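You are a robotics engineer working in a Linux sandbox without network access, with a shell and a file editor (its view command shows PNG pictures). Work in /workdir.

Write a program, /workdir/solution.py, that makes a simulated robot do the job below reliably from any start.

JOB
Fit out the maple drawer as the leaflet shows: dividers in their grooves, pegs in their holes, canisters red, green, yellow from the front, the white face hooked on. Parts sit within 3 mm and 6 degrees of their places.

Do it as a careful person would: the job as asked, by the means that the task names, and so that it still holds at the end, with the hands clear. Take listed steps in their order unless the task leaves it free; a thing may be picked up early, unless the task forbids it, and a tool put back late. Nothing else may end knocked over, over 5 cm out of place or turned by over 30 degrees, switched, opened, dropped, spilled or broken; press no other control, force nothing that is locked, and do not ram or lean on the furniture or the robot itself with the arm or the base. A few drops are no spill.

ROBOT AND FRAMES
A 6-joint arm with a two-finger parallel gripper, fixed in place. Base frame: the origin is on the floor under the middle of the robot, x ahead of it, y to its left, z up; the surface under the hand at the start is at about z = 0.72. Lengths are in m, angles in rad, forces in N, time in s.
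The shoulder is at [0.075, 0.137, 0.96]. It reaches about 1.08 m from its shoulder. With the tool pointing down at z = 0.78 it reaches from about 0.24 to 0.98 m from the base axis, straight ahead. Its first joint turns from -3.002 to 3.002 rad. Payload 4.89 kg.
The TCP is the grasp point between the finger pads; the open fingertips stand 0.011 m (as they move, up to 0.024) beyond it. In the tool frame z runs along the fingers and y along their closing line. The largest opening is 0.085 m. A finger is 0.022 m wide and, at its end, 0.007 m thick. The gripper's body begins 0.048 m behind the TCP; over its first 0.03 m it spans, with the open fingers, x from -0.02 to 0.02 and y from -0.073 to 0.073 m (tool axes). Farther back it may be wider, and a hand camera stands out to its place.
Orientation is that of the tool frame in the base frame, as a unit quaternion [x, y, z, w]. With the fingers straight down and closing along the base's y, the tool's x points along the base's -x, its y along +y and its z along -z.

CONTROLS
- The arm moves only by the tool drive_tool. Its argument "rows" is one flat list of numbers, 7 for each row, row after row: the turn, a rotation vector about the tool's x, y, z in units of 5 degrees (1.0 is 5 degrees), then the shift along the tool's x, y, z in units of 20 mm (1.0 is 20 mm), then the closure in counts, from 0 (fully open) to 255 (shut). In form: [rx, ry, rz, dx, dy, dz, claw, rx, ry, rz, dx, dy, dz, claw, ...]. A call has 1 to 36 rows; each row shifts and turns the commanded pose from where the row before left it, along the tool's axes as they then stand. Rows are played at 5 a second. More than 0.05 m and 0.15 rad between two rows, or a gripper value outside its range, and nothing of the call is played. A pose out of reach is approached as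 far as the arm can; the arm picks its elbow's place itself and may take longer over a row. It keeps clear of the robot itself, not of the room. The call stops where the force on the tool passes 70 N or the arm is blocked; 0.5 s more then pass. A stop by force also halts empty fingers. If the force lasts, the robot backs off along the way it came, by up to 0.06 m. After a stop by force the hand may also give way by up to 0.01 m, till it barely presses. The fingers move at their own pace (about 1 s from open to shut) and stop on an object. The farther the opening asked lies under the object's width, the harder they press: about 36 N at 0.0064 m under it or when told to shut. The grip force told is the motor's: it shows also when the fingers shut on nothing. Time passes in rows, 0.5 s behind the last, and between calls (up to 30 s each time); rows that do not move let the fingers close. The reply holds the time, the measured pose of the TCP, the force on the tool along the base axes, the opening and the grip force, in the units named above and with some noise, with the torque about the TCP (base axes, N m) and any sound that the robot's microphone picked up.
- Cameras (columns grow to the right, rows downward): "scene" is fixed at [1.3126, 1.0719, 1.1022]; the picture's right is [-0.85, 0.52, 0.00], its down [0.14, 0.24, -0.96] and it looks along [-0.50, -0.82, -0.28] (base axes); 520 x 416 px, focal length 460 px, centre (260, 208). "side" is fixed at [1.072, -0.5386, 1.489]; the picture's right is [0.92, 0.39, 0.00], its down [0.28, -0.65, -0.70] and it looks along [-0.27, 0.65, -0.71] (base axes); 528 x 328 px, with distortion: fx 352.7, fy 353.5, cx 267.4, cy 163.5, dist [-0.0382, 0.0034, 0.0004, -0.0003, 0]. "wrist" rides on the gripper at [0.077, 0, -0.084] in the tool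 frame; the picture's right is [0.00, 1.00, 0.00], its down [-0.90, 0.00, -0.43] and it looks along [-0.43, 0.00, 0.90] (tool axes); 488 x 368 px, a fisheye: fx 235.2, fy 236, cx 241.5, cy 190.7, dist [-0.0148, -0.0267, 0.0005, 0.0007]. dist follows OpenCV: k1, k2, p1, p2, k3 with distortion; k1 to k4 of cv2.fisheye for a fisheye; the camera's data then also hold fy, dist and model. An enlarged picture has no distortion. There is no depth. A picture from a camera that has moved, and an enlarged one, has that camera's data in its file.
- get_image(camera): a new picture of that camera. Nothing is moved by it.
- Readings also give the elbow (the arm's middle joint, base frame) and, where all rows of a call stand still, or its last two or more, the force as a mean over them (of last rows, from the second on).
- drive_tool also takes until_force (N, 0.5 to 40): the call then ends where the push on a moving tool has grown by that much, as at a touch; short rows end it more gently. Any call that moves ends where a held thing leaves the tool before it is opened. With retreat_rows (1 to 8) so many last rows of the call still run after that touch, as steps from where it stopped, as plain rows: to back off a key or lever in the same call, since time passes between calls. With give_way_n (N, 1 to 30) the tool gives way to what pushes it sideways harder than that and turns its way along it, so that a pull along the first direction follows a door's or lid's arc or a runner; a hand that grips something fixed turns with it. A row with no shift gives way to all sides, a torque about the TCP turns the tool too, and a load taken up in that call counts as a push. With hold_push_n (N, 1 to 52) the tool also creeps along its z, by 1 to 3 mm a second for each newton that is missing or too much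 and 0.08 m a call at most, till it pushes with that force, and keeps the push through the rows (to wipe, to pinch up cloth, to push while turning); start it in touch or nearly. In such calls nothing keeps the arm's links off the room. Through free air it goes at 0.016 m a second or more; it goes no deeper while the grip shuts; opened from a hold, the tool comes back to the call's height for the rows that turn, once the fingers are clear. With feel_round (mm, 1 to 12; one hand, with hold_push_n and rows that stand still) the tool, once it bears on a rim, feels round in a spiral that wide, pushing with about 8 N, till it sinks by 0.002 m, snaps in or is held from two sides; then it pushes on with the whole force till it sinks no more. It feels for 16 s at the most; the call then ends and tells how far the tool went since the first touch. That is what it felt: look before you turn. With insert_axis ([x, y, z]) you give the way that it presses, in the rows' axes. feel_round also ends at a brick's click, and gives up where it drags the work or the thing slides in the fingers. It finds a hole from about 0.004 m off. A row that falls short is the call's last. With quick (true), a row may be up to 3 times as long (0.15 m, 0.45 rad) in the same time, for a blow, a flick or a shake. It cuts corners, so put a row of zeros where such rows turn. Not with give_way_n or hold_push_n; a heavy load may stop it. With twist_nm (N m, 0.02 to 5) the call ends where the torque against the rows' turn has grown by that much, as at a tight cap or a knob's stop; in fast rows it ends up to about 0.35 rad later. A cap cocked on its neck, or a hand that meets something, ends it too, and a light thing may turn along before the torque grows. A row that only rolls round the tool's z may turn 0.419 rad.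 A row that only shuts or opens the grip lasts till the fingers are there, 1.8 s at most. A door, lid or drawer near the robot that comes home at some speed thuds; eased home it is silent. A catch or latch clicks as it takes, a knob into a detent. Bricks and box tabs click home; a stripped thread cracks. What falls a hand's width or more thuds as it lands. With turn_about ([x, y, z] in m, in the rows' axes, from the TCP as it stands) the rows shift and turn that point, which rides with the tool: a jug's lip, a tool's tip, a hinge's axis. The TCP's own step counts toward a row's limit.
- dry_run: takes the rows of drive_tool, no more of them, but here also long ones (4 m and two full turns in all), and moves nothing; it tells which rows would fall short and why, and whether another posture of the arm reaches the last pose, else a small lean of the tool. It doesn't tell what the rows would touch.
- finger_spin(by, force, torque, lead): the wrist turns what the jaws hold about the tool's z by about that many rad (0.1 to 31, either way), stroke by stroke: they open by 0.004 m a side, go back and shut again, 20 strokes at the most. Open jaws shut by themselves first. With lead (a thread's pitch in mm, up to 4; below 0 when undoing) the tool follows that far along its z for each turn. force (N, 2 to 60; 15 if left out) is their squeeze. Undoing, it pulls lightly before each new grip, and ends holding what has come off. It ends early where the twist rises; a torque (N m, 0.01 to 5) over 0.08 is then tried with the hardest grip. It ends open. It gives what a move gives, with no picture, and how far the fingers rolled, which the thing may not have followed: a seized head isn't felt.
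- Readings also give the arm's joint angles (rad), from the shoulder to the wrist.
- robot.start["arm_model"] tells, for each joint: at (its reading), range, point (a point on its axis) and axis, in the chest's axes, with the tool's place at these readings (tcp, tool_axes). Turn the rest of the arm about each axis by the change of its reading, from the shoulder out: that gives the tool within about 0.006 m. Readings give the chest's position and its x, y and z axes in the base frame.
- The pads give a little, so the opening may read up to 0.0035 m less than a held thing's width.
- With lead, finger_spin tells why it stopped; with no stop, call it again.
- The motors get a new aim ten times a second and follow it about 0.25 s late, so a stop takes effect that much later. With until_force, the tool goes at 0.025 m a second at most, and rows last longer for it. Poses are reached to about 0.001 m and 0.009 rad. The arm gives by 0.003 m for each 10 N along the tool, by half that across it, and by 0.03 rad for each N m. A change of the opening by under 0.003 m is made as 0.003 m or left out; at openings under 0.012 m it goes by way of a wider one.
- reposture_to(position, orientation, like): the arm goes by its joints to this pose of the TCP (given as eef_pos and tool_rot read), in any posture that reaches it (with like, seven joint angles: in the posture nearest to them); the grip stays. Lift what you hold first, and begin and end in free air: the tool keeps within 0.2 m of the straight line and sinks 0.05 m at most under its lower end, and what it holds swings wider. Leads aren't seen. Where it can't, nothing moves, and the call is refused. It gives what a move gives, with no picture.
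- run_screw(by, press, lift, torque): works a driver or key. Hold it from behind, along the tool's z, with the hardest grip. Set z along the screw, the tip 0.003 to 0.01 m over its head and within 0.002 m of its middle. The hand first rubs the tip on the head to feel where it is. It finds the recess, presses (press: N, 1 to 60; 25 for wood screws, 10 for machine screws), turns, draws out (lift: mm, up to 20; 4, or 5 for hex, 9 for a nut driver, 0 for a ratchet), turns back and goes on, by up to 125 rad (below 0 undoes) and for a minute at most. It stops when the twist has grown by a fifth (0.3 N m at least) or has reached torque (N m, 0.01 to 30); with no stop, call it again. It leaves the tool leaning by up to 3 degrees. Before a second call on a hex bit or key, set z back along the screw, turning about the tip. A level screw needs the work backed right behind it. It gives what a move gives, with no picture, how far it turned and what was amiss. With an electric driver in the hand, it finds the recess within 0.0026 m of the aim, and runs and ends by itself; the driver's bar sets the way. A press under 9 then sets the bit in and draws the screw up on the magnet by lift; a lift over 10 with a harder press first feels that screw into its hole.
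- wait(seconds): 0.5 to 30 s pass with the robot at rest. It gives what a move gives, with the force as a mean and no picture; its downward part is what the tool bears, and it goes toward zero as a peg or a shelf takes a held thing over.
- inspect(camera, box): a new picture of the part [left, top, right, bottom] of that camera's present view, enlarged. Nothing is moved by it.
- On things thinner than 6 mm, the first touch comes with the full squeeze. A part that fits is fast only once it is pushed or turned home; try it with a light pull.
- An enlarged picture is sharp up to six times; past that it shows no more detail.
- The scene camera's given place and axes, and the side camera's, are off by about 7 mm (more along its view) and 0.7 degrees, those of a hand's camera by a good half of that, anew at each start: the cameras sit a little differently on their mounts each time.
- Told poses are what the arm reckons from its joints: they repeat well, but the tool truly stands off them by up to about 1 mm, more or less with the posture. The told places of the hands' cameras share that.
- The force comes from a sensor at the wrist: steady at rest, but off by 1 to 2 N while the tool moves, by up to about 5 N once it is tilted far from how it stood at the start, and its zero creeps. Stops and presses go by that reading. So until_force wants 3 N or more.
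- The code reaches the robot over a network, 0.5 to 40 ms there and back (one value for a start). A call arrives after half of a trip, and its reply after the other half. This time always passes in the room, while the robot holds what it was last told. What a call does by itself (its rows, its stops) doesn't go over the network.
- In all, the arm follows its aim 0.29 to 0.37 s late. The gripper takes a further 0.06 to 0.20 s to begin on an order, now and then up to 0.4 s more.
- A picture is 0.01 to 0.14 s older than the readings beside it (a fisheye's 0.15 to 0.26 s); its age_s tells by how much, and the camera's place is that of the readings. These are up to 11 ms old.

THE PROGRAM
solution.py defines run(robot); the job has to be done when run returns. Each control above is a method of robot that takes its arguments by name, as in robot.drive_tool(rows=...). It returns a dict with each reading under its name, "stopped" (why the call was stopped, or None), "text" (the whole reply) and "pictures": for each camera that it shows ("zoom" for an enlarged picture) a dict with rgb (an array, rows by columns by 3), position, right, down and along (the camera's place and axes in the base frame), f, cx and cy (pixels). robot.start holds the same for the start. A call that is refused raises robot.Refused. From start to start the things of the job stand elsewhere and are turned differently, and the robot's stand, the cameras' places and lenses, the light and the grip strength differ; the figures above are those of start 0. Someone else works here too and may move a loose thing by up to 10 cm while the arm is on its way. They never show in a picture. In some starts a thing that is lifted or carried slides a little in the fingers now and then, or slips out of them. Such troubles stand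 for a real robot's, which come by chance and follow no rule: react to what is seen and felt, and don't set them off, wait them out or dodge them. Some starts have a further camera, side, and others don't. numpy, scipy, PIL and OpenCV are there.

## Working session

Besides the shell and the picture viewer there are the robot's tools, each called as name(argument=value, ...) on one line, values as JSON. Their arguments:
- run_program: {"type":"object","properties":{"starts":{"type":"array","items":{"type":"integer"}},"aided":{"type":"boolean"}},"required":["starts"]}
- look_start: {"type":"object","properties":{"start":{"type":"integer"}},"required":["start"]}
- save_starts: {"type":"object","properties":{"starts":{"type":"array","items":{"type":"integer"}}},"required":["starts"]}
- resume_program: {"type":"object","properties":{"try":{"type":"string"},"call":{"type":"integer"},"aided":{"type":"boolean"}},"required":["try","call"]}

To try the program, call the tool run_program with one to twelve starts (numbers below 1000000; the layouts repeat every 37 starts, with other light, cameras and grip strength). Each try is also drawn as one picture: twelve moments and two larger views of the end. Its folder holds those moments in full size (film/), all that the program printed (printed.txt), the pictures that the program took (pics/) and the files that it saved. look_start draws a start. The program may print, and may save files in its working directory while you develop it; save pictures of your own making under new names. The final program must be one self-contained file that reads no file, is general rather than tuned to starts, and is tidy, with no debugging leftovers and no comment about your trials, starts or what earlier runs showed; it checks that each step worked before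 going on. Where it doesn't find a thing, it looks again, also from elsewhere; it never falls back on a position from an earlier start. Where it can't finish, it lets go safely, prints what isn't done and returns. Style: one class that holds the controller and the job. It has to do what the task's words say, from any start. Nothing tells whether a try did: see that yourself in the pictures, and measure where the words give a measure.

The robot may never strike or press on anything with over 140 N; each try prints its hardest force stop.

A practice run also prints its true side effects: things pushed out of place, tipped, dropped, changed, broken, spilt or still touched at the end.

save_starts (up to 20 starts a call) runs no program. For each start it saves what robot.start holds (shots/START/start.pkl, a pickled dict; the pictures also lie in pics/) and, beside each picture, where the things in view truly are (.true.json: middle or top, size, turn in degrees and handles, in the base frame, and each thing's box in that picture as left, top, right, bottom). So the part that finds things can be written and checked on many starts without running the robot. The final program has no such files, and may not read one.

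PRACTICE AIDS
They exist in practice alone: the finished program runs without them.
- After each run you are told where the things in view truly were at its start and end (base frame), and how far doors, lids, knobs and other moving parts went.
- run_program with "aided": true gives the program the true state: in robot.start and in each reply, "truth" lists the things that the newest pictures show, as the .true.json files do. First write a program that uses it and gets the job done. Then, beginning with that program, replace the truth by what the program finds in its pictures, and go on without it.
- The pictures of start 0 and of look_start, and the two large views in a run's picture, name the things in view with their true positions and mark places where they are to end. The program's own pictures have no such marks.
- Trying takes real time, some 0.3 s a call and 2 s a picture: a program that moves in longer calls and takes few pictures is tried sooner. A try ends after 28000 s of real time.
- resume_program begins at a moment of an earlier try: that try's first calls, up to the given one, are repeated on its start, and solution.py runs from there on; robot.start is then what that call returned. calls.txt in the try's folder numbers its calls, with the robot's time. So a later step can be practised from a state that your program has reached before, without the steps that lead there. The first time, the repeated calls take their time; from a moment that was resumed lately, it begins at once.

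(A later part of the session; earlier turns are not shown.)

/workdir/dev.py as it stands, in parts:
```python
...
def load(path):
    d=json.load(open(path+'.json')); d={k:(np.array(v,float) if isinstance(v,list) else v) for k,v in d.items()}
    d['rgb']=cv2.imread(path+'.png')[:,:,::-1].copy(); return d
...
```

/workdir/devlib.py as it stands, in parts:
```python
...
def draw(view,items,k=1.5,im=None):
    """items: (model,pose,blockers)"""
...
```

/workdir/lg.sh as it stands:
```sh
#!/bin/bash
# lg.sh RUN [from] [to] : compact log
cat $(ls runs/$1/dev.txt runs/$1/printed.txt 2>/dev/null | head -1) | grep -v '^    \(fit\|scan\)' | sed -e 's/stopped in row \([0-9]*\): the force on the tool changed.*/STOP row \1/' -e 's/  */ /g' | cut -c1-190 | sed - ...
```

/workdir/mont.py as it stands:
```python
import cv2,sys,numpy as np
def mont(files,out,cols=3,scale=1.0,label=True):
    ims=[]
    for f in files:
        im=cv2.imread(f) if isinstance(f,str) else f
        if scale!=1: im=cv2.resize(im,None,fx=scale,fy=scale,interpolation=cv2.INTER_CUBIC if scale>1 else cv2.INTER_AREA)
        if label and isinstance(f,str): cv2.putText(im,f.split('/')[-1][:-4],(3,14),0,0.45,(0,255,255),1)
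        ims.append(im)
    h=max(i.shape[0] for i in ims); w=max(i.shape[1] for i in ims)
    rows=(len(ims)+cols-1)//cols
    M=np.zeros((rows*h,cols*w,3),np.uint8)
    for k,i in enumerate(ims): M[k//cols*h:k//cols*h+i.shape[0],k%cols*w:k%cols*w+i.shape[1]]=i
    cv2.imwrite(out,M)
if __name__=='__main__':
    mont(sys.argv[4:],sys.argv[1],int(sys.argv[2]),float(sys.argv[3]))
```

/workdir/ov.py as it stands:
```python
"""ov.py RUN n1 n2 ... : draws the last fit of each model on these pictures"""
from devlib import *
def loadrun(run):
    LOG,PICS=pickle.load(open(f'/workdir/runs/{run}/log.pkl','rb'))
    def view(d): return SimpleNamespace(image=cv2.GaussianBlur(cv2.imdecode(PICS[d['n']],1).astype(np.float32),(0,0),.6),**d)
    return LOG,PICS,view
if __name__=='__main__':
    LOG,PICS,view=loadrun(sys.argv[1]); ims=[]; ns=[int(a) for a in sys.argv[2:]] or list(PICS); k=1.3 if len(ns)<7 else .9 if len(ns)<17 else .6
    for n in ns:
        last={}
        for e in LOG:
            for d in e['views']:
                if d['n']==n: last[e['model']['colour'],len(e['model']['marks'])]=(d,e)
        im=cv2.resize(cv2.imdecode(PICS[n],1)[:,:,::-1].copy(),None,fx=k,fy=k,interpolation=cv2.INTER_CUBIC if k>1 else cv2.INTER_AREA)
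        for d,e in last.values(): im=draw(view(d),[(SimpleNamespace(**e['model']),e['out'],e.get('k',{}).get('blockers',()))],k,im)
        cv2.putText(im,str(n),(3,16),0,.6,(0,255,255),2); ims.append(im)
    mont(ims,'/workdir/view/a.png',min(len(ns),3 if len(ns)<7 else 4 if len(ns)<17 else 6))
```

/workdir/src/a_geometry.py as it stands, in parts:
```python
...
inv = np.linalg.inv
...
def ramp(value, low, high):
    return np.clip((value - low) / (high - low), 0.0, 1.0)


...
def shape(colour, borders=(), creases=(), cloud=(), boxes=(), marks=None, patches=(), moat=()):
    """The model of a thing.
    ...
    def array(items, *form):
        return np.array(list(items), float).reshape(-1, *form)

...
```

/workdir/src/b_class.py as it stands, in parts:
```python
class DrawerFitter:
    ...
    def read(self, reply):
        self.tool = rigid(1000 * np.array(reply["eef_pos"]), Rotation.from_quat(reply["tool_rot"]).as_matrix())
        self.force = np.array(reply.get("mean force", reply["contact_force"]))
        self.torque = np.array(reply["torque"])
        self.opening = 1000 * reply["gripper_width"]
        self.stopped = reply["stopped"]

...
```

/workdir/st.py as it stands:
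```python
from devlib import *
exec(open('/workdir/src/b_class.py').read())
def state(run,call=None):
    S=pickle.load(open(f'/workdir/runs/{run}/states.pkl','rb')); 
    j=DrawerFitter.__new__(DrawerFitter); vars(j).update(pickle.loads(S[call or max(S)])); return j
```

View /workdir/view/a.png

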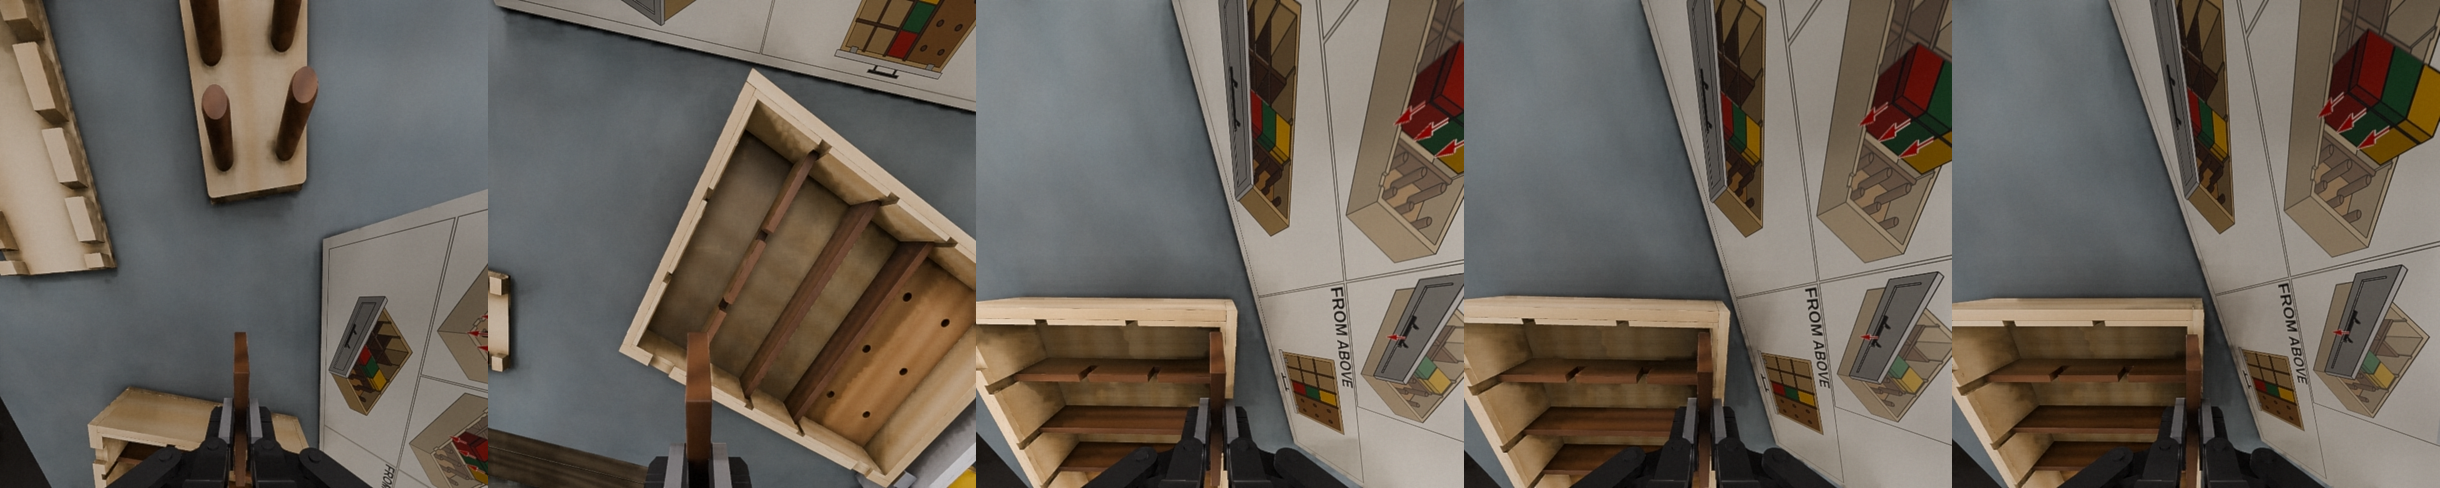

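```bash
cd /workdir && for r in 14 15 19; do ./lg.sh 020_start$r | grep -B5 -A7 'left the tool' | cut -c1-130 | grep -v '^STATE\|slipped'; grep '^TRUTH' runs/020_start$r/dev.txt | python3 -c "
import sys,ast
for l in sys.stdin:
    for t in ast.literal_eval(l[6:]):
        if t['tilt'] or 'face' in t['name']: print({k:v for k,v in t.items() if k!='box'})"; done; python3 - <<'E'
import pickle,cv2
from mont import mont
ims=[]
for r in (14,15,19):
    LOG,PICS=pickle.load(open(f'/workdir/runs/020_start{r}/log.pkl','rb')); ims+=[cv2.imdecode(PICS[n],1)[:,:,::-1].copy() for n in sorted(PICS)[-4:]]
mont(ims,'/workdir/view/a.png',4)
E
```

```text
 #371 t554.9 1r [821.3 409.4 816.5] F [-0.29, -0.05, -0.04] T [0.06, 0.01, 0.03] w18.0 
 #372 t556.4 4r [821.6 409. 851.4] F [-0.3, -0.1, -3.31] T [0.02, -0.02, 0.0] w18.0 
 grasp (0.12 -0.94 90.09|0.00 0.00 0.00)
> put_in white face t556
> level white face t556
 #373 t557.9 17r [825. 373.7 907.2] F [0.2, 0.5, 0.5] T [-0.06, 0.03, 0.0] w0.0 stopped in row 4: the held thing left the tool; th
> locate white face t558
 #374 t560.2 8r [742.3 333.2 929.2] F [-0.97, -1.02, 0.56] T [0.16, -0.01, -0.05] w84.8 
 #376 t563.6 13r [828.9 357.1 957.7] F [0.04, 0.15, 0.11] T [-0.04, -0.07, -0.01] w84.8 
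 #378 t566.7 12r [809.9 366.3 958.4] F [1.02, -0.36, -0.16] T [0.09, 0.15, 0.04] w84.8 
 #380 t569.9 12r [811.2 386.5 957.8] F [-0.58, -0.18, -0.01] T [0.07, -0.12, 0.02] w84.8 
{'name': 'white drawer face', 'centre': [0.842, 0.407, 0.781], 'size': [0.34, 0.06, 0.09], 'yaw': -170.0, 'tilt': 6, 'foot_top_z': [0.719, 0.843]}
 #230 t317.4 7r until_force=5 [759.1 596.1 789.8] F [-0.1, 0.1, 0.1] T [-0.01, 0.0, 0.03] w71.7 
 #231 t319.4 1r [759.3 596.8 790.3] F [-0.42, 0.03, 0.16] T [0.05, -0.06, 0.01] w51.8 
 #232 t320.8 4r [759.2 596.8 809.3] F [0.1, -0.01, -0.86] T [0.04, -0.01, 0.02] w51.8 
 grasp (-1.52 0.37 70.18|0.00 -10.00 0.00)
> put_in red canister t321
 #233 t322.4 16r [768.2 539.1 899.7] F [0.1, 0.5, 0.1] T [-0.08, 0.01, 0.0] w6.1 stopped in row 5: the held thing left the tool; t
> locate red canister t322
 #234 t325.1 10r [665.8 459.3 928.2] F [0.59, -1.3, 2.02] T [0.18, 0.03, -0.07] w85.1 
 #236 t328.4 13r [774.8 523.1 958.2] F [-0.03, -0.05, 0.53] T [0.05, -0.05, -0.01] w85.1 
 #238 t331.4 12r [756.3 528.1 958.2] F [0.07, 0.36, 0.05] T [-0.05, 0.01, 0.0] w85.1 
 #240 t334.5 12r [755.5 548.3 958.4] F [-0.12, -0.61, 1.15] T [0.08, 0.05, 0.03] w85.1 
{'name': 'white drawer face', 'centre': [0.734, 0.44, 0.771], 'size': [0.34, 0.06, 0.09], 'yaw': 176.0, 'tilt': 0, 'foot_top_z': [0.726, 0.816]}
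 #196 t281.1 7r until_force=5 [ 739.8 -207.3 788.4] F [0.2, -0.6, 0.5] T [0.08, 0.03, 0.02] w31.7 
 #197 t282.4 1r [ 739.7 -207.3 788.4] F [0.18, -0.51, 0.72] T [0.07, 0.02, 0.02] w15.8 
 #198 t283.9 4r [ 739.6 -207. 823.9] F [0.04, -0.4, -0.07] T [0.07, 0.04, 0.03] w15.8 
 grasp (-0.33 0.08 62.55|-0.00 0.00 0.00)
> put_in peg 5 t284
 #199 t285.4 13r [ 753.3 -132.6 877.8] F [-0.1, -0.9, 0.4] T [0.13, -0.03, 0.03] w0.0 stopped in row 4: the held thing left the to
> locate peg 5 t285
 #200 t287.5 7r [ 810.6 -143. 928.4] F [-1.27, 0.94, 0.45] T [-0.08, 0.03, 0.09] w85.1 
 #202 t290.8 13r [ 745.3 -147.1 958.3] F [1.66, -0.47, 0.41] T [0.09, 0.23, 0.06] w85.1 
 #204 t293.9 12r [ 737.5 -129.1 958.4] F [0.98, -1.65, 1.13] T [0.25, 0.18, 0.04] w85.1 
 #206 t297.0 12r [ 751.5 -116.4 958.4] F [-0.33, -1.05, 0.12] T [0.13, -0.08, 0.01] w85.1 
{'name': 'white drawer face', 'centre': [0.777, 0.345, 0.771], 'size': [0.34, 0.06, 0.09], 'yaw': 178.0, 'tilt': 0, 'foot_top_z': [0.726, 0.816]}
```

View /workdir/view/a.png

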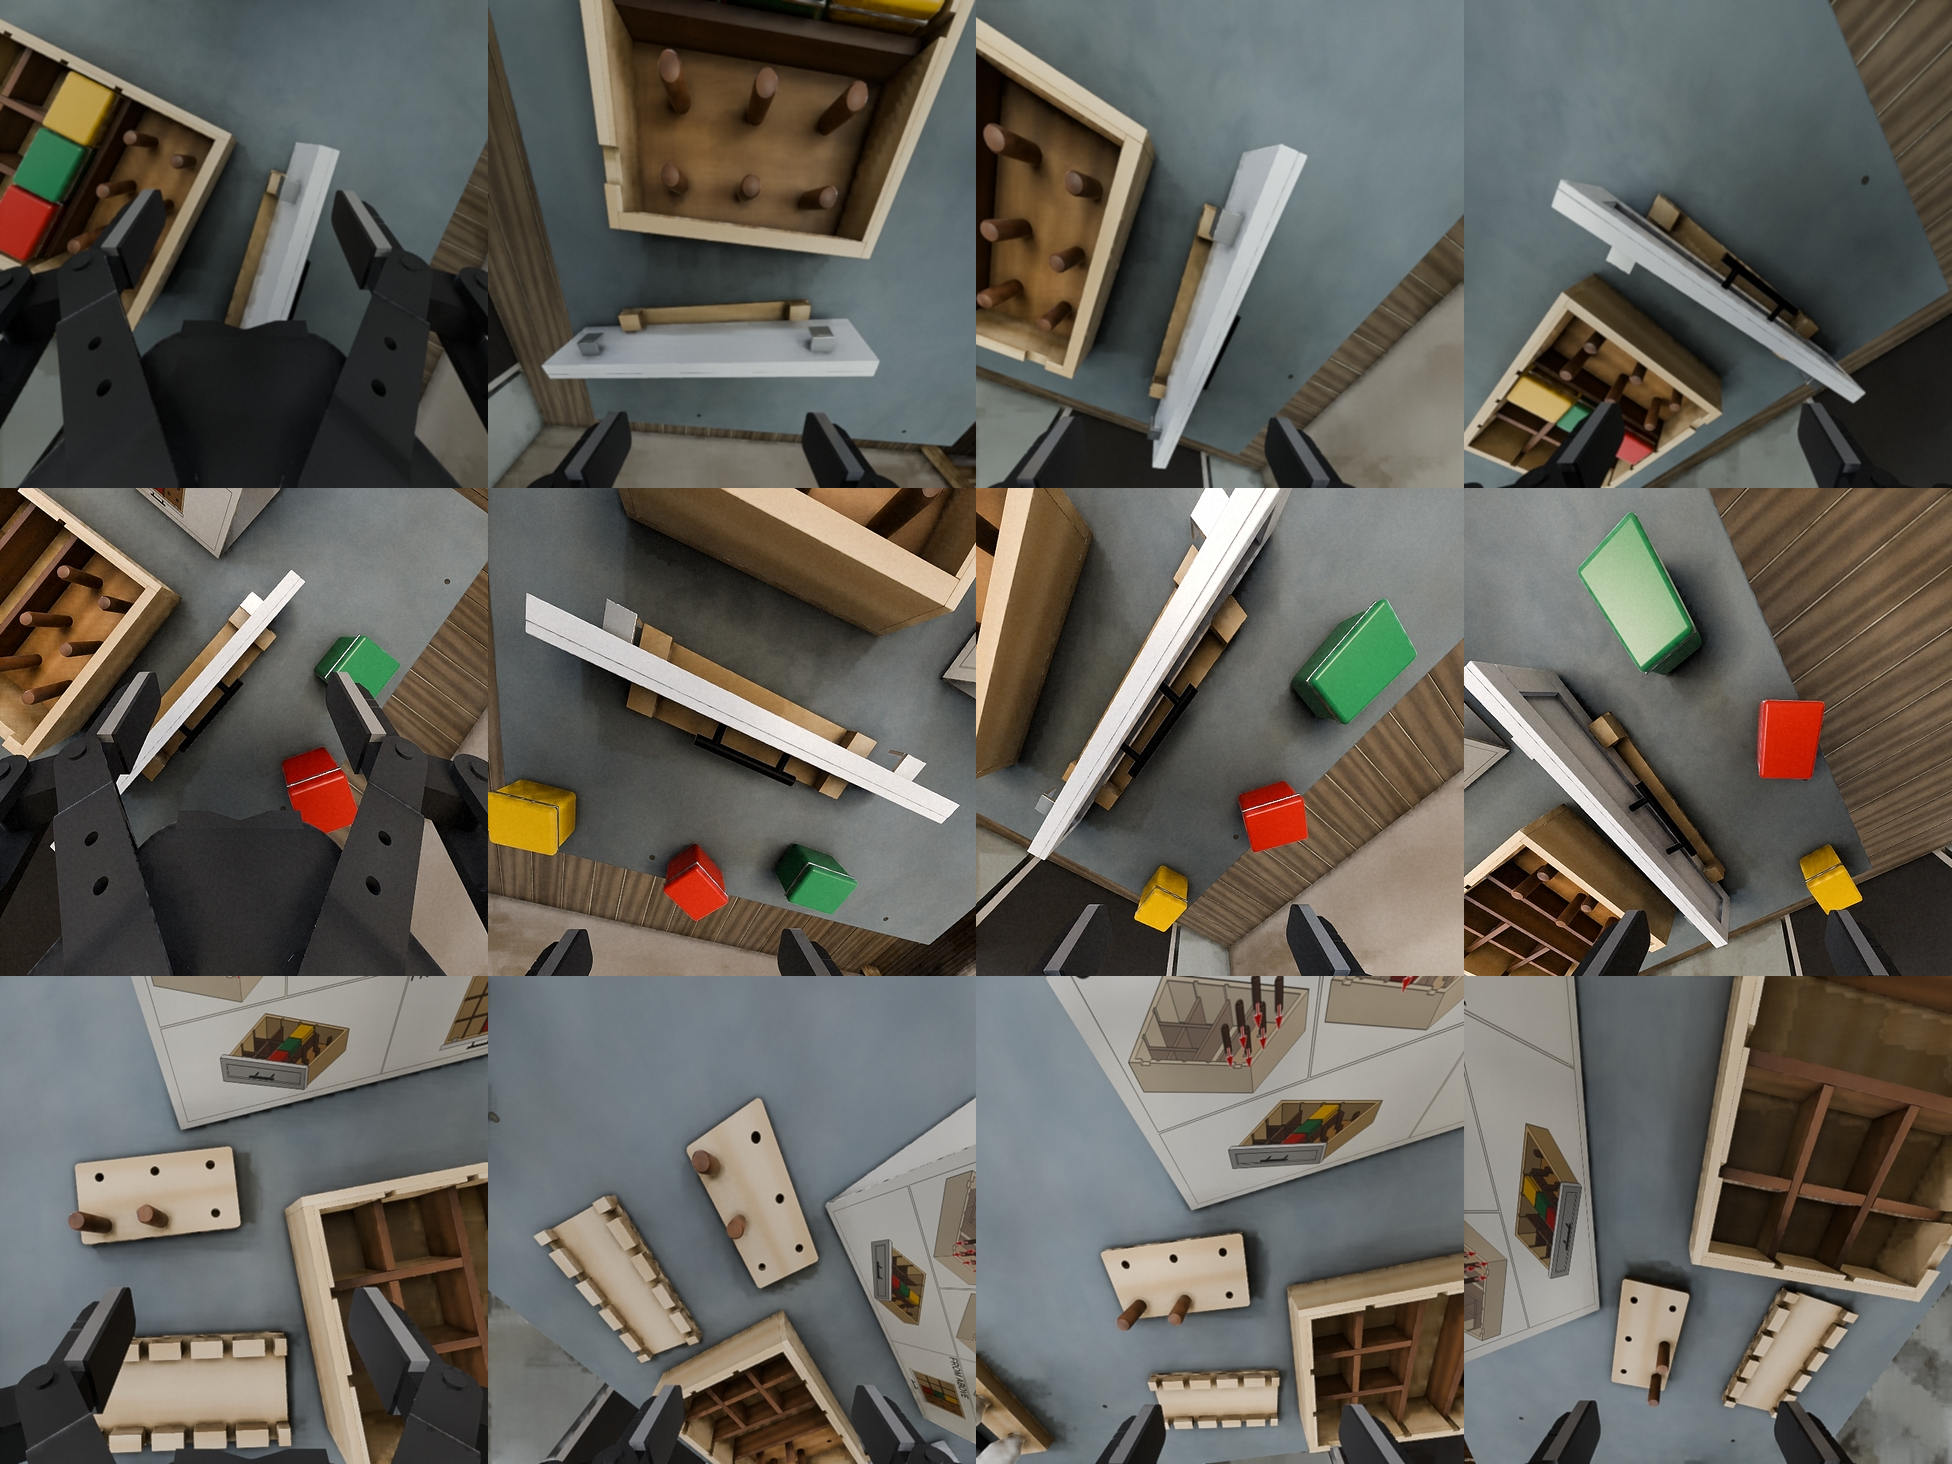

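```bash
cd /workdir && cat > t10.py <<'E'
from ov import *
ims=[]
for run in ('020_start1','020_start9','020_start10'):
    L=open(f'runs/{run}/dev.txt').read().split('\n'); idx=[i for i,l in enumerate(L) if l.startswith('> shows_in_place')][-4:]
    LOG,PICS,view=loadrun(run)
    for i in idx:
        print(run,L[i],L[i+2]); n=int(L[i+1].split('[')[1].split(']')[0]); e=[e for e in LOG if e['views'][0]['n']==n][-1]
        ims.append(draw(view(e['views'][0]),[(SimpleNamespace(**e['model']),e['out'],e['k'].get('blockers',()))],.9))
mont(ims,'view/a.png',4)
E
python3 t10.py
```

```text
020_start1 > shows_in_place front short divider t203   = False q0.31 (0.00 -0.63 0.02|0.10 0.00 0.00)
020_start1 > shows_in_place front short divider t205   = False q0.31 (-1.57 -0.65 -0.01|0.03 -0.00 0.01)
020_start1 > shows_in_place front short divider t209   = False q0.27 (-1.61 -0.52 0.01|-0.01 -0.00 0.00)
020_start1 > shows_in_place front short divider t212   = False q0.24 (-1.41 -0.47 -0.50|-0.07 -0.00 0.00)
020_start9 > shows_in_place peg 5 t317   = False q0.39 (-0.06 0.27 -0.09|0.00 -0.00 -0.05)
020_start9 > shows_in_place peg 5 t320   = False q0.37 (-0.07 0.24 -0.21|0.00 -0.00 -0.01)
020_start9 > shows_in_place peg 5 t324   = False q0.14 (-0.20 0.84 -0.25|-0.00 -0.00 0.01)
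020_start9 > shows_in_place peg 5 t327   = False q0.33 (-0.05 0.37 -0.45|-0.00 0.01 -0.01)
020_start10 > shows_in_place front short divider t178   = False q0.27 (-0.00 0.34 0.01|0.29 -0.00 -0.00)
020_start10 > shows_in_place front short divider t181   = False q0.40 (0.25 -0.16 0.01|0.25 0.00 0.01)
020_start10 > shows_in_place front short divider t185   = False q0.30 (-0.50 0.71 0.05|0.23 0.00 0.01)
020_start10 > shows_in_place front short divider t188   = False q0.36 (0.94 0.80 -0.02|0.01 0.00 -0.00)
```

View /workdir/view/a.png

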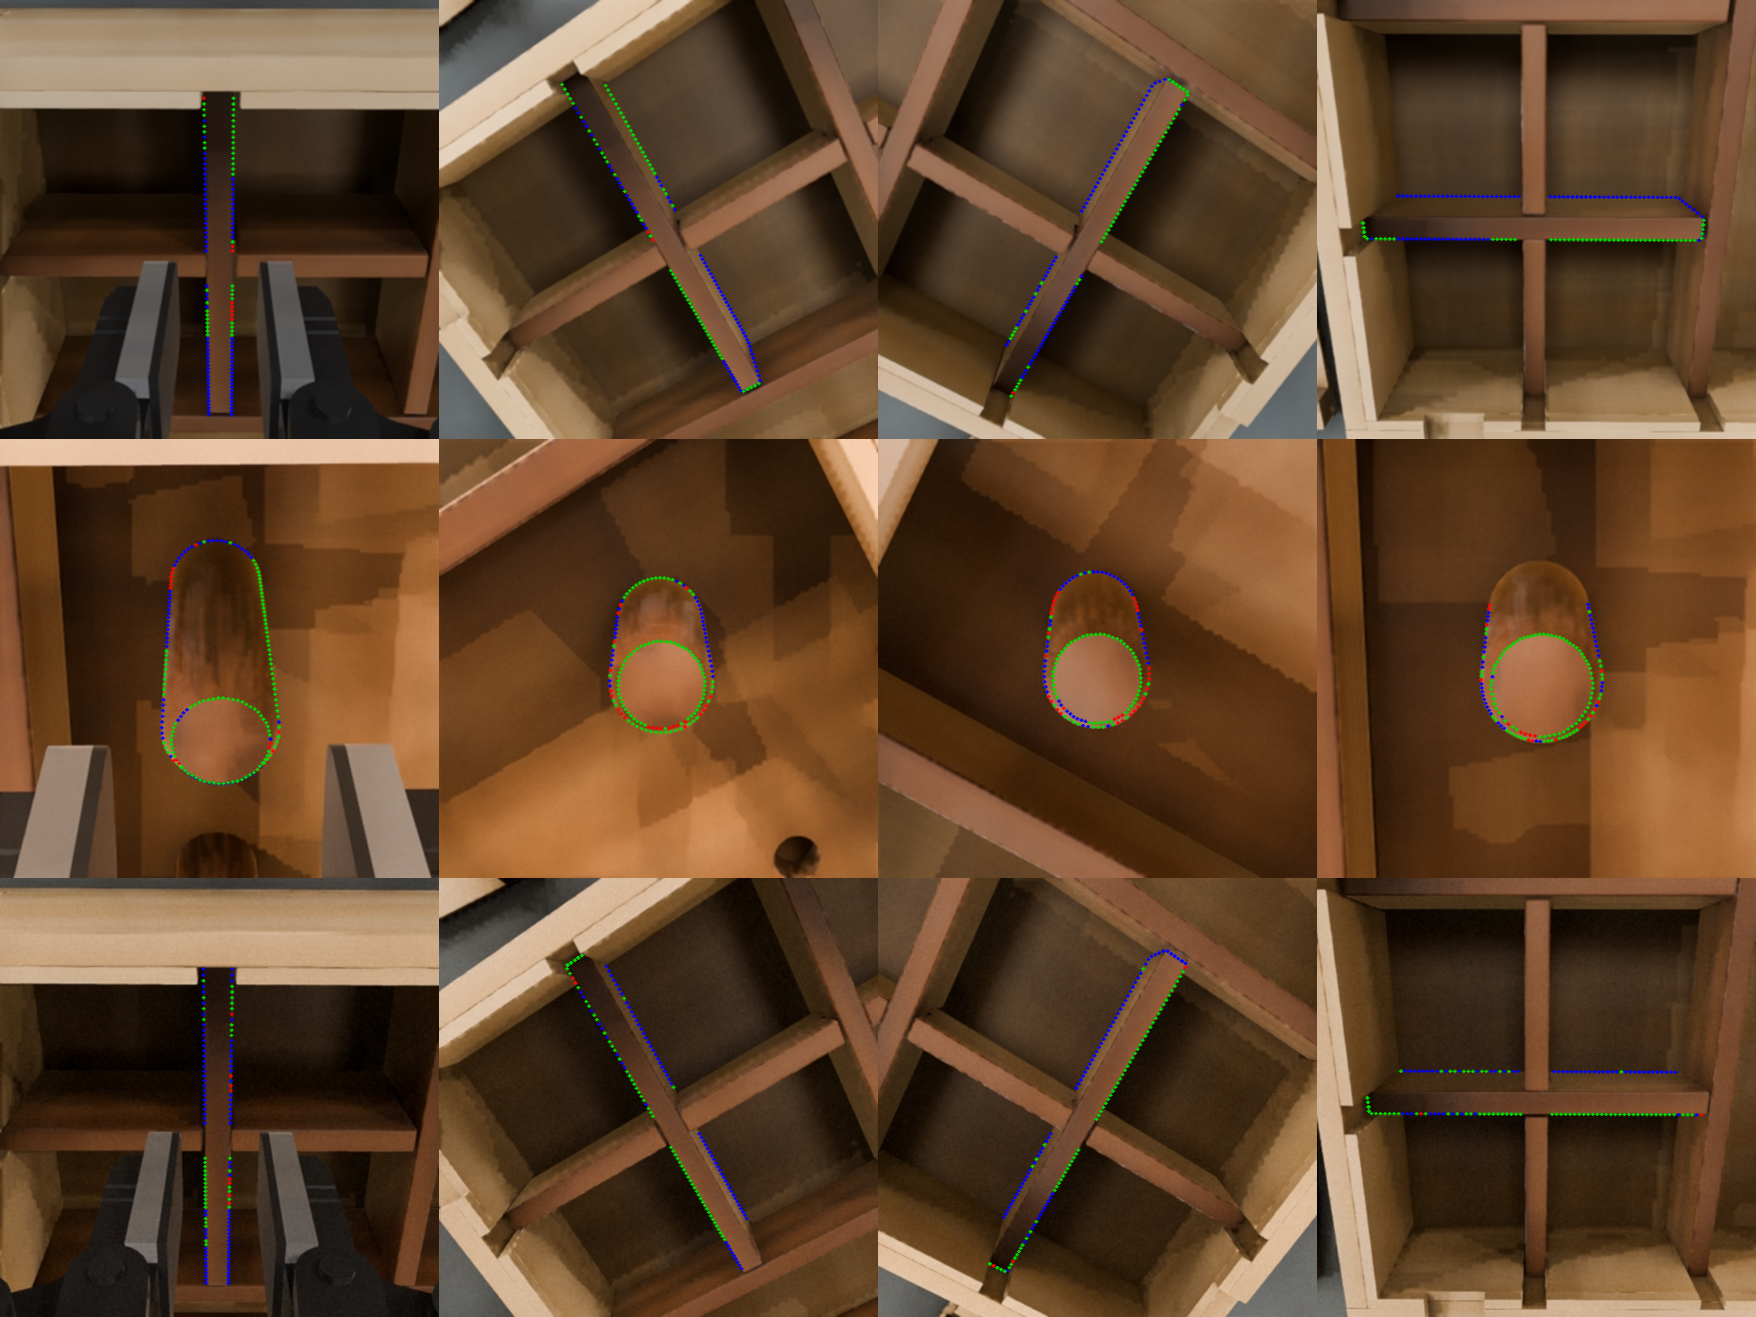

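```bash
cd /workdir && cat > t11.py <<'E'
from st import *
from ov import loadrun
def render(view,obstacles):
    h,w=view.image.shape[:2]
    rays=np.dstack([(np.dstack(np.meshgrid(np.arange(w),np.arange(h)))-view.centre)/view.focal,np.ones((h,w))]).astype(np.float32)
    depth=np.full((h,w),5000.,np.float32); ids=np.full((h,w),-1)
    for k,(box,pose) in enumerate(obstacles):
        loc=inv(pose)@view.camera; r=rays@loc[:3,:3].T.astype(np.float32)+1e-9
        a,b=(np.array(box[0])-loc[:3,3]).astype(np.float32)/r,(np.array(box[1])-loc[:3,3]).astype(np.float32)/r
        en=np.minimum(a,b); e=en.max(-1); l=np.maximum(a,b).min(-1); hit=(e<l)&(e>0)&(e<depth)
        depth[hit]=e[hit]; ids[hit]=(3*k+en.argmax(-1))[hit]
    return depth,ids
ims=[]
for run in ('020_start2','020_start9','020_start14','020_start15','020_start17','020_start19','020_start20','020_start21'):
    LOG,PICS,view=loadrun(run); S=sorted(pickle.load(open(f'runs/{run}/states.pkl','rb')))
    call=S[9]; j=state(run,call)
    vs=[e['views'][0] for e in LOG if e['model']['colour']=='maple' and e['views'][0]['n']<call]
    v=view(vs[-2]); rgb=v.image
    r,g,b=np.moveaxis(rgb+4,-1,0)
    hue=(r-g)/np.maximum(r-b,6); warm=(r-g)/(r+g); lg=np.log(r/g)-0.5*np.log(g/b)
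    def cm(x,lo,hi): return cv2.resize(cv2.applyColorMap((255*ramp(x,lo,hi)).astype(np.uint8),cv2.COLORMAP_JET),(240,240))
    ims.append(np.vstack([cv2.resize(rgb.astype(np.uint8)[:,:,::-1],(240,240)),cm(hue,.2,.8),cm(warm,0,.35),cm(lg,-.3,.3)]))
cv2.imwrite('view/a.png',np.hstack(ims))
E
python3 t11.py
```

```text
(no output)
```

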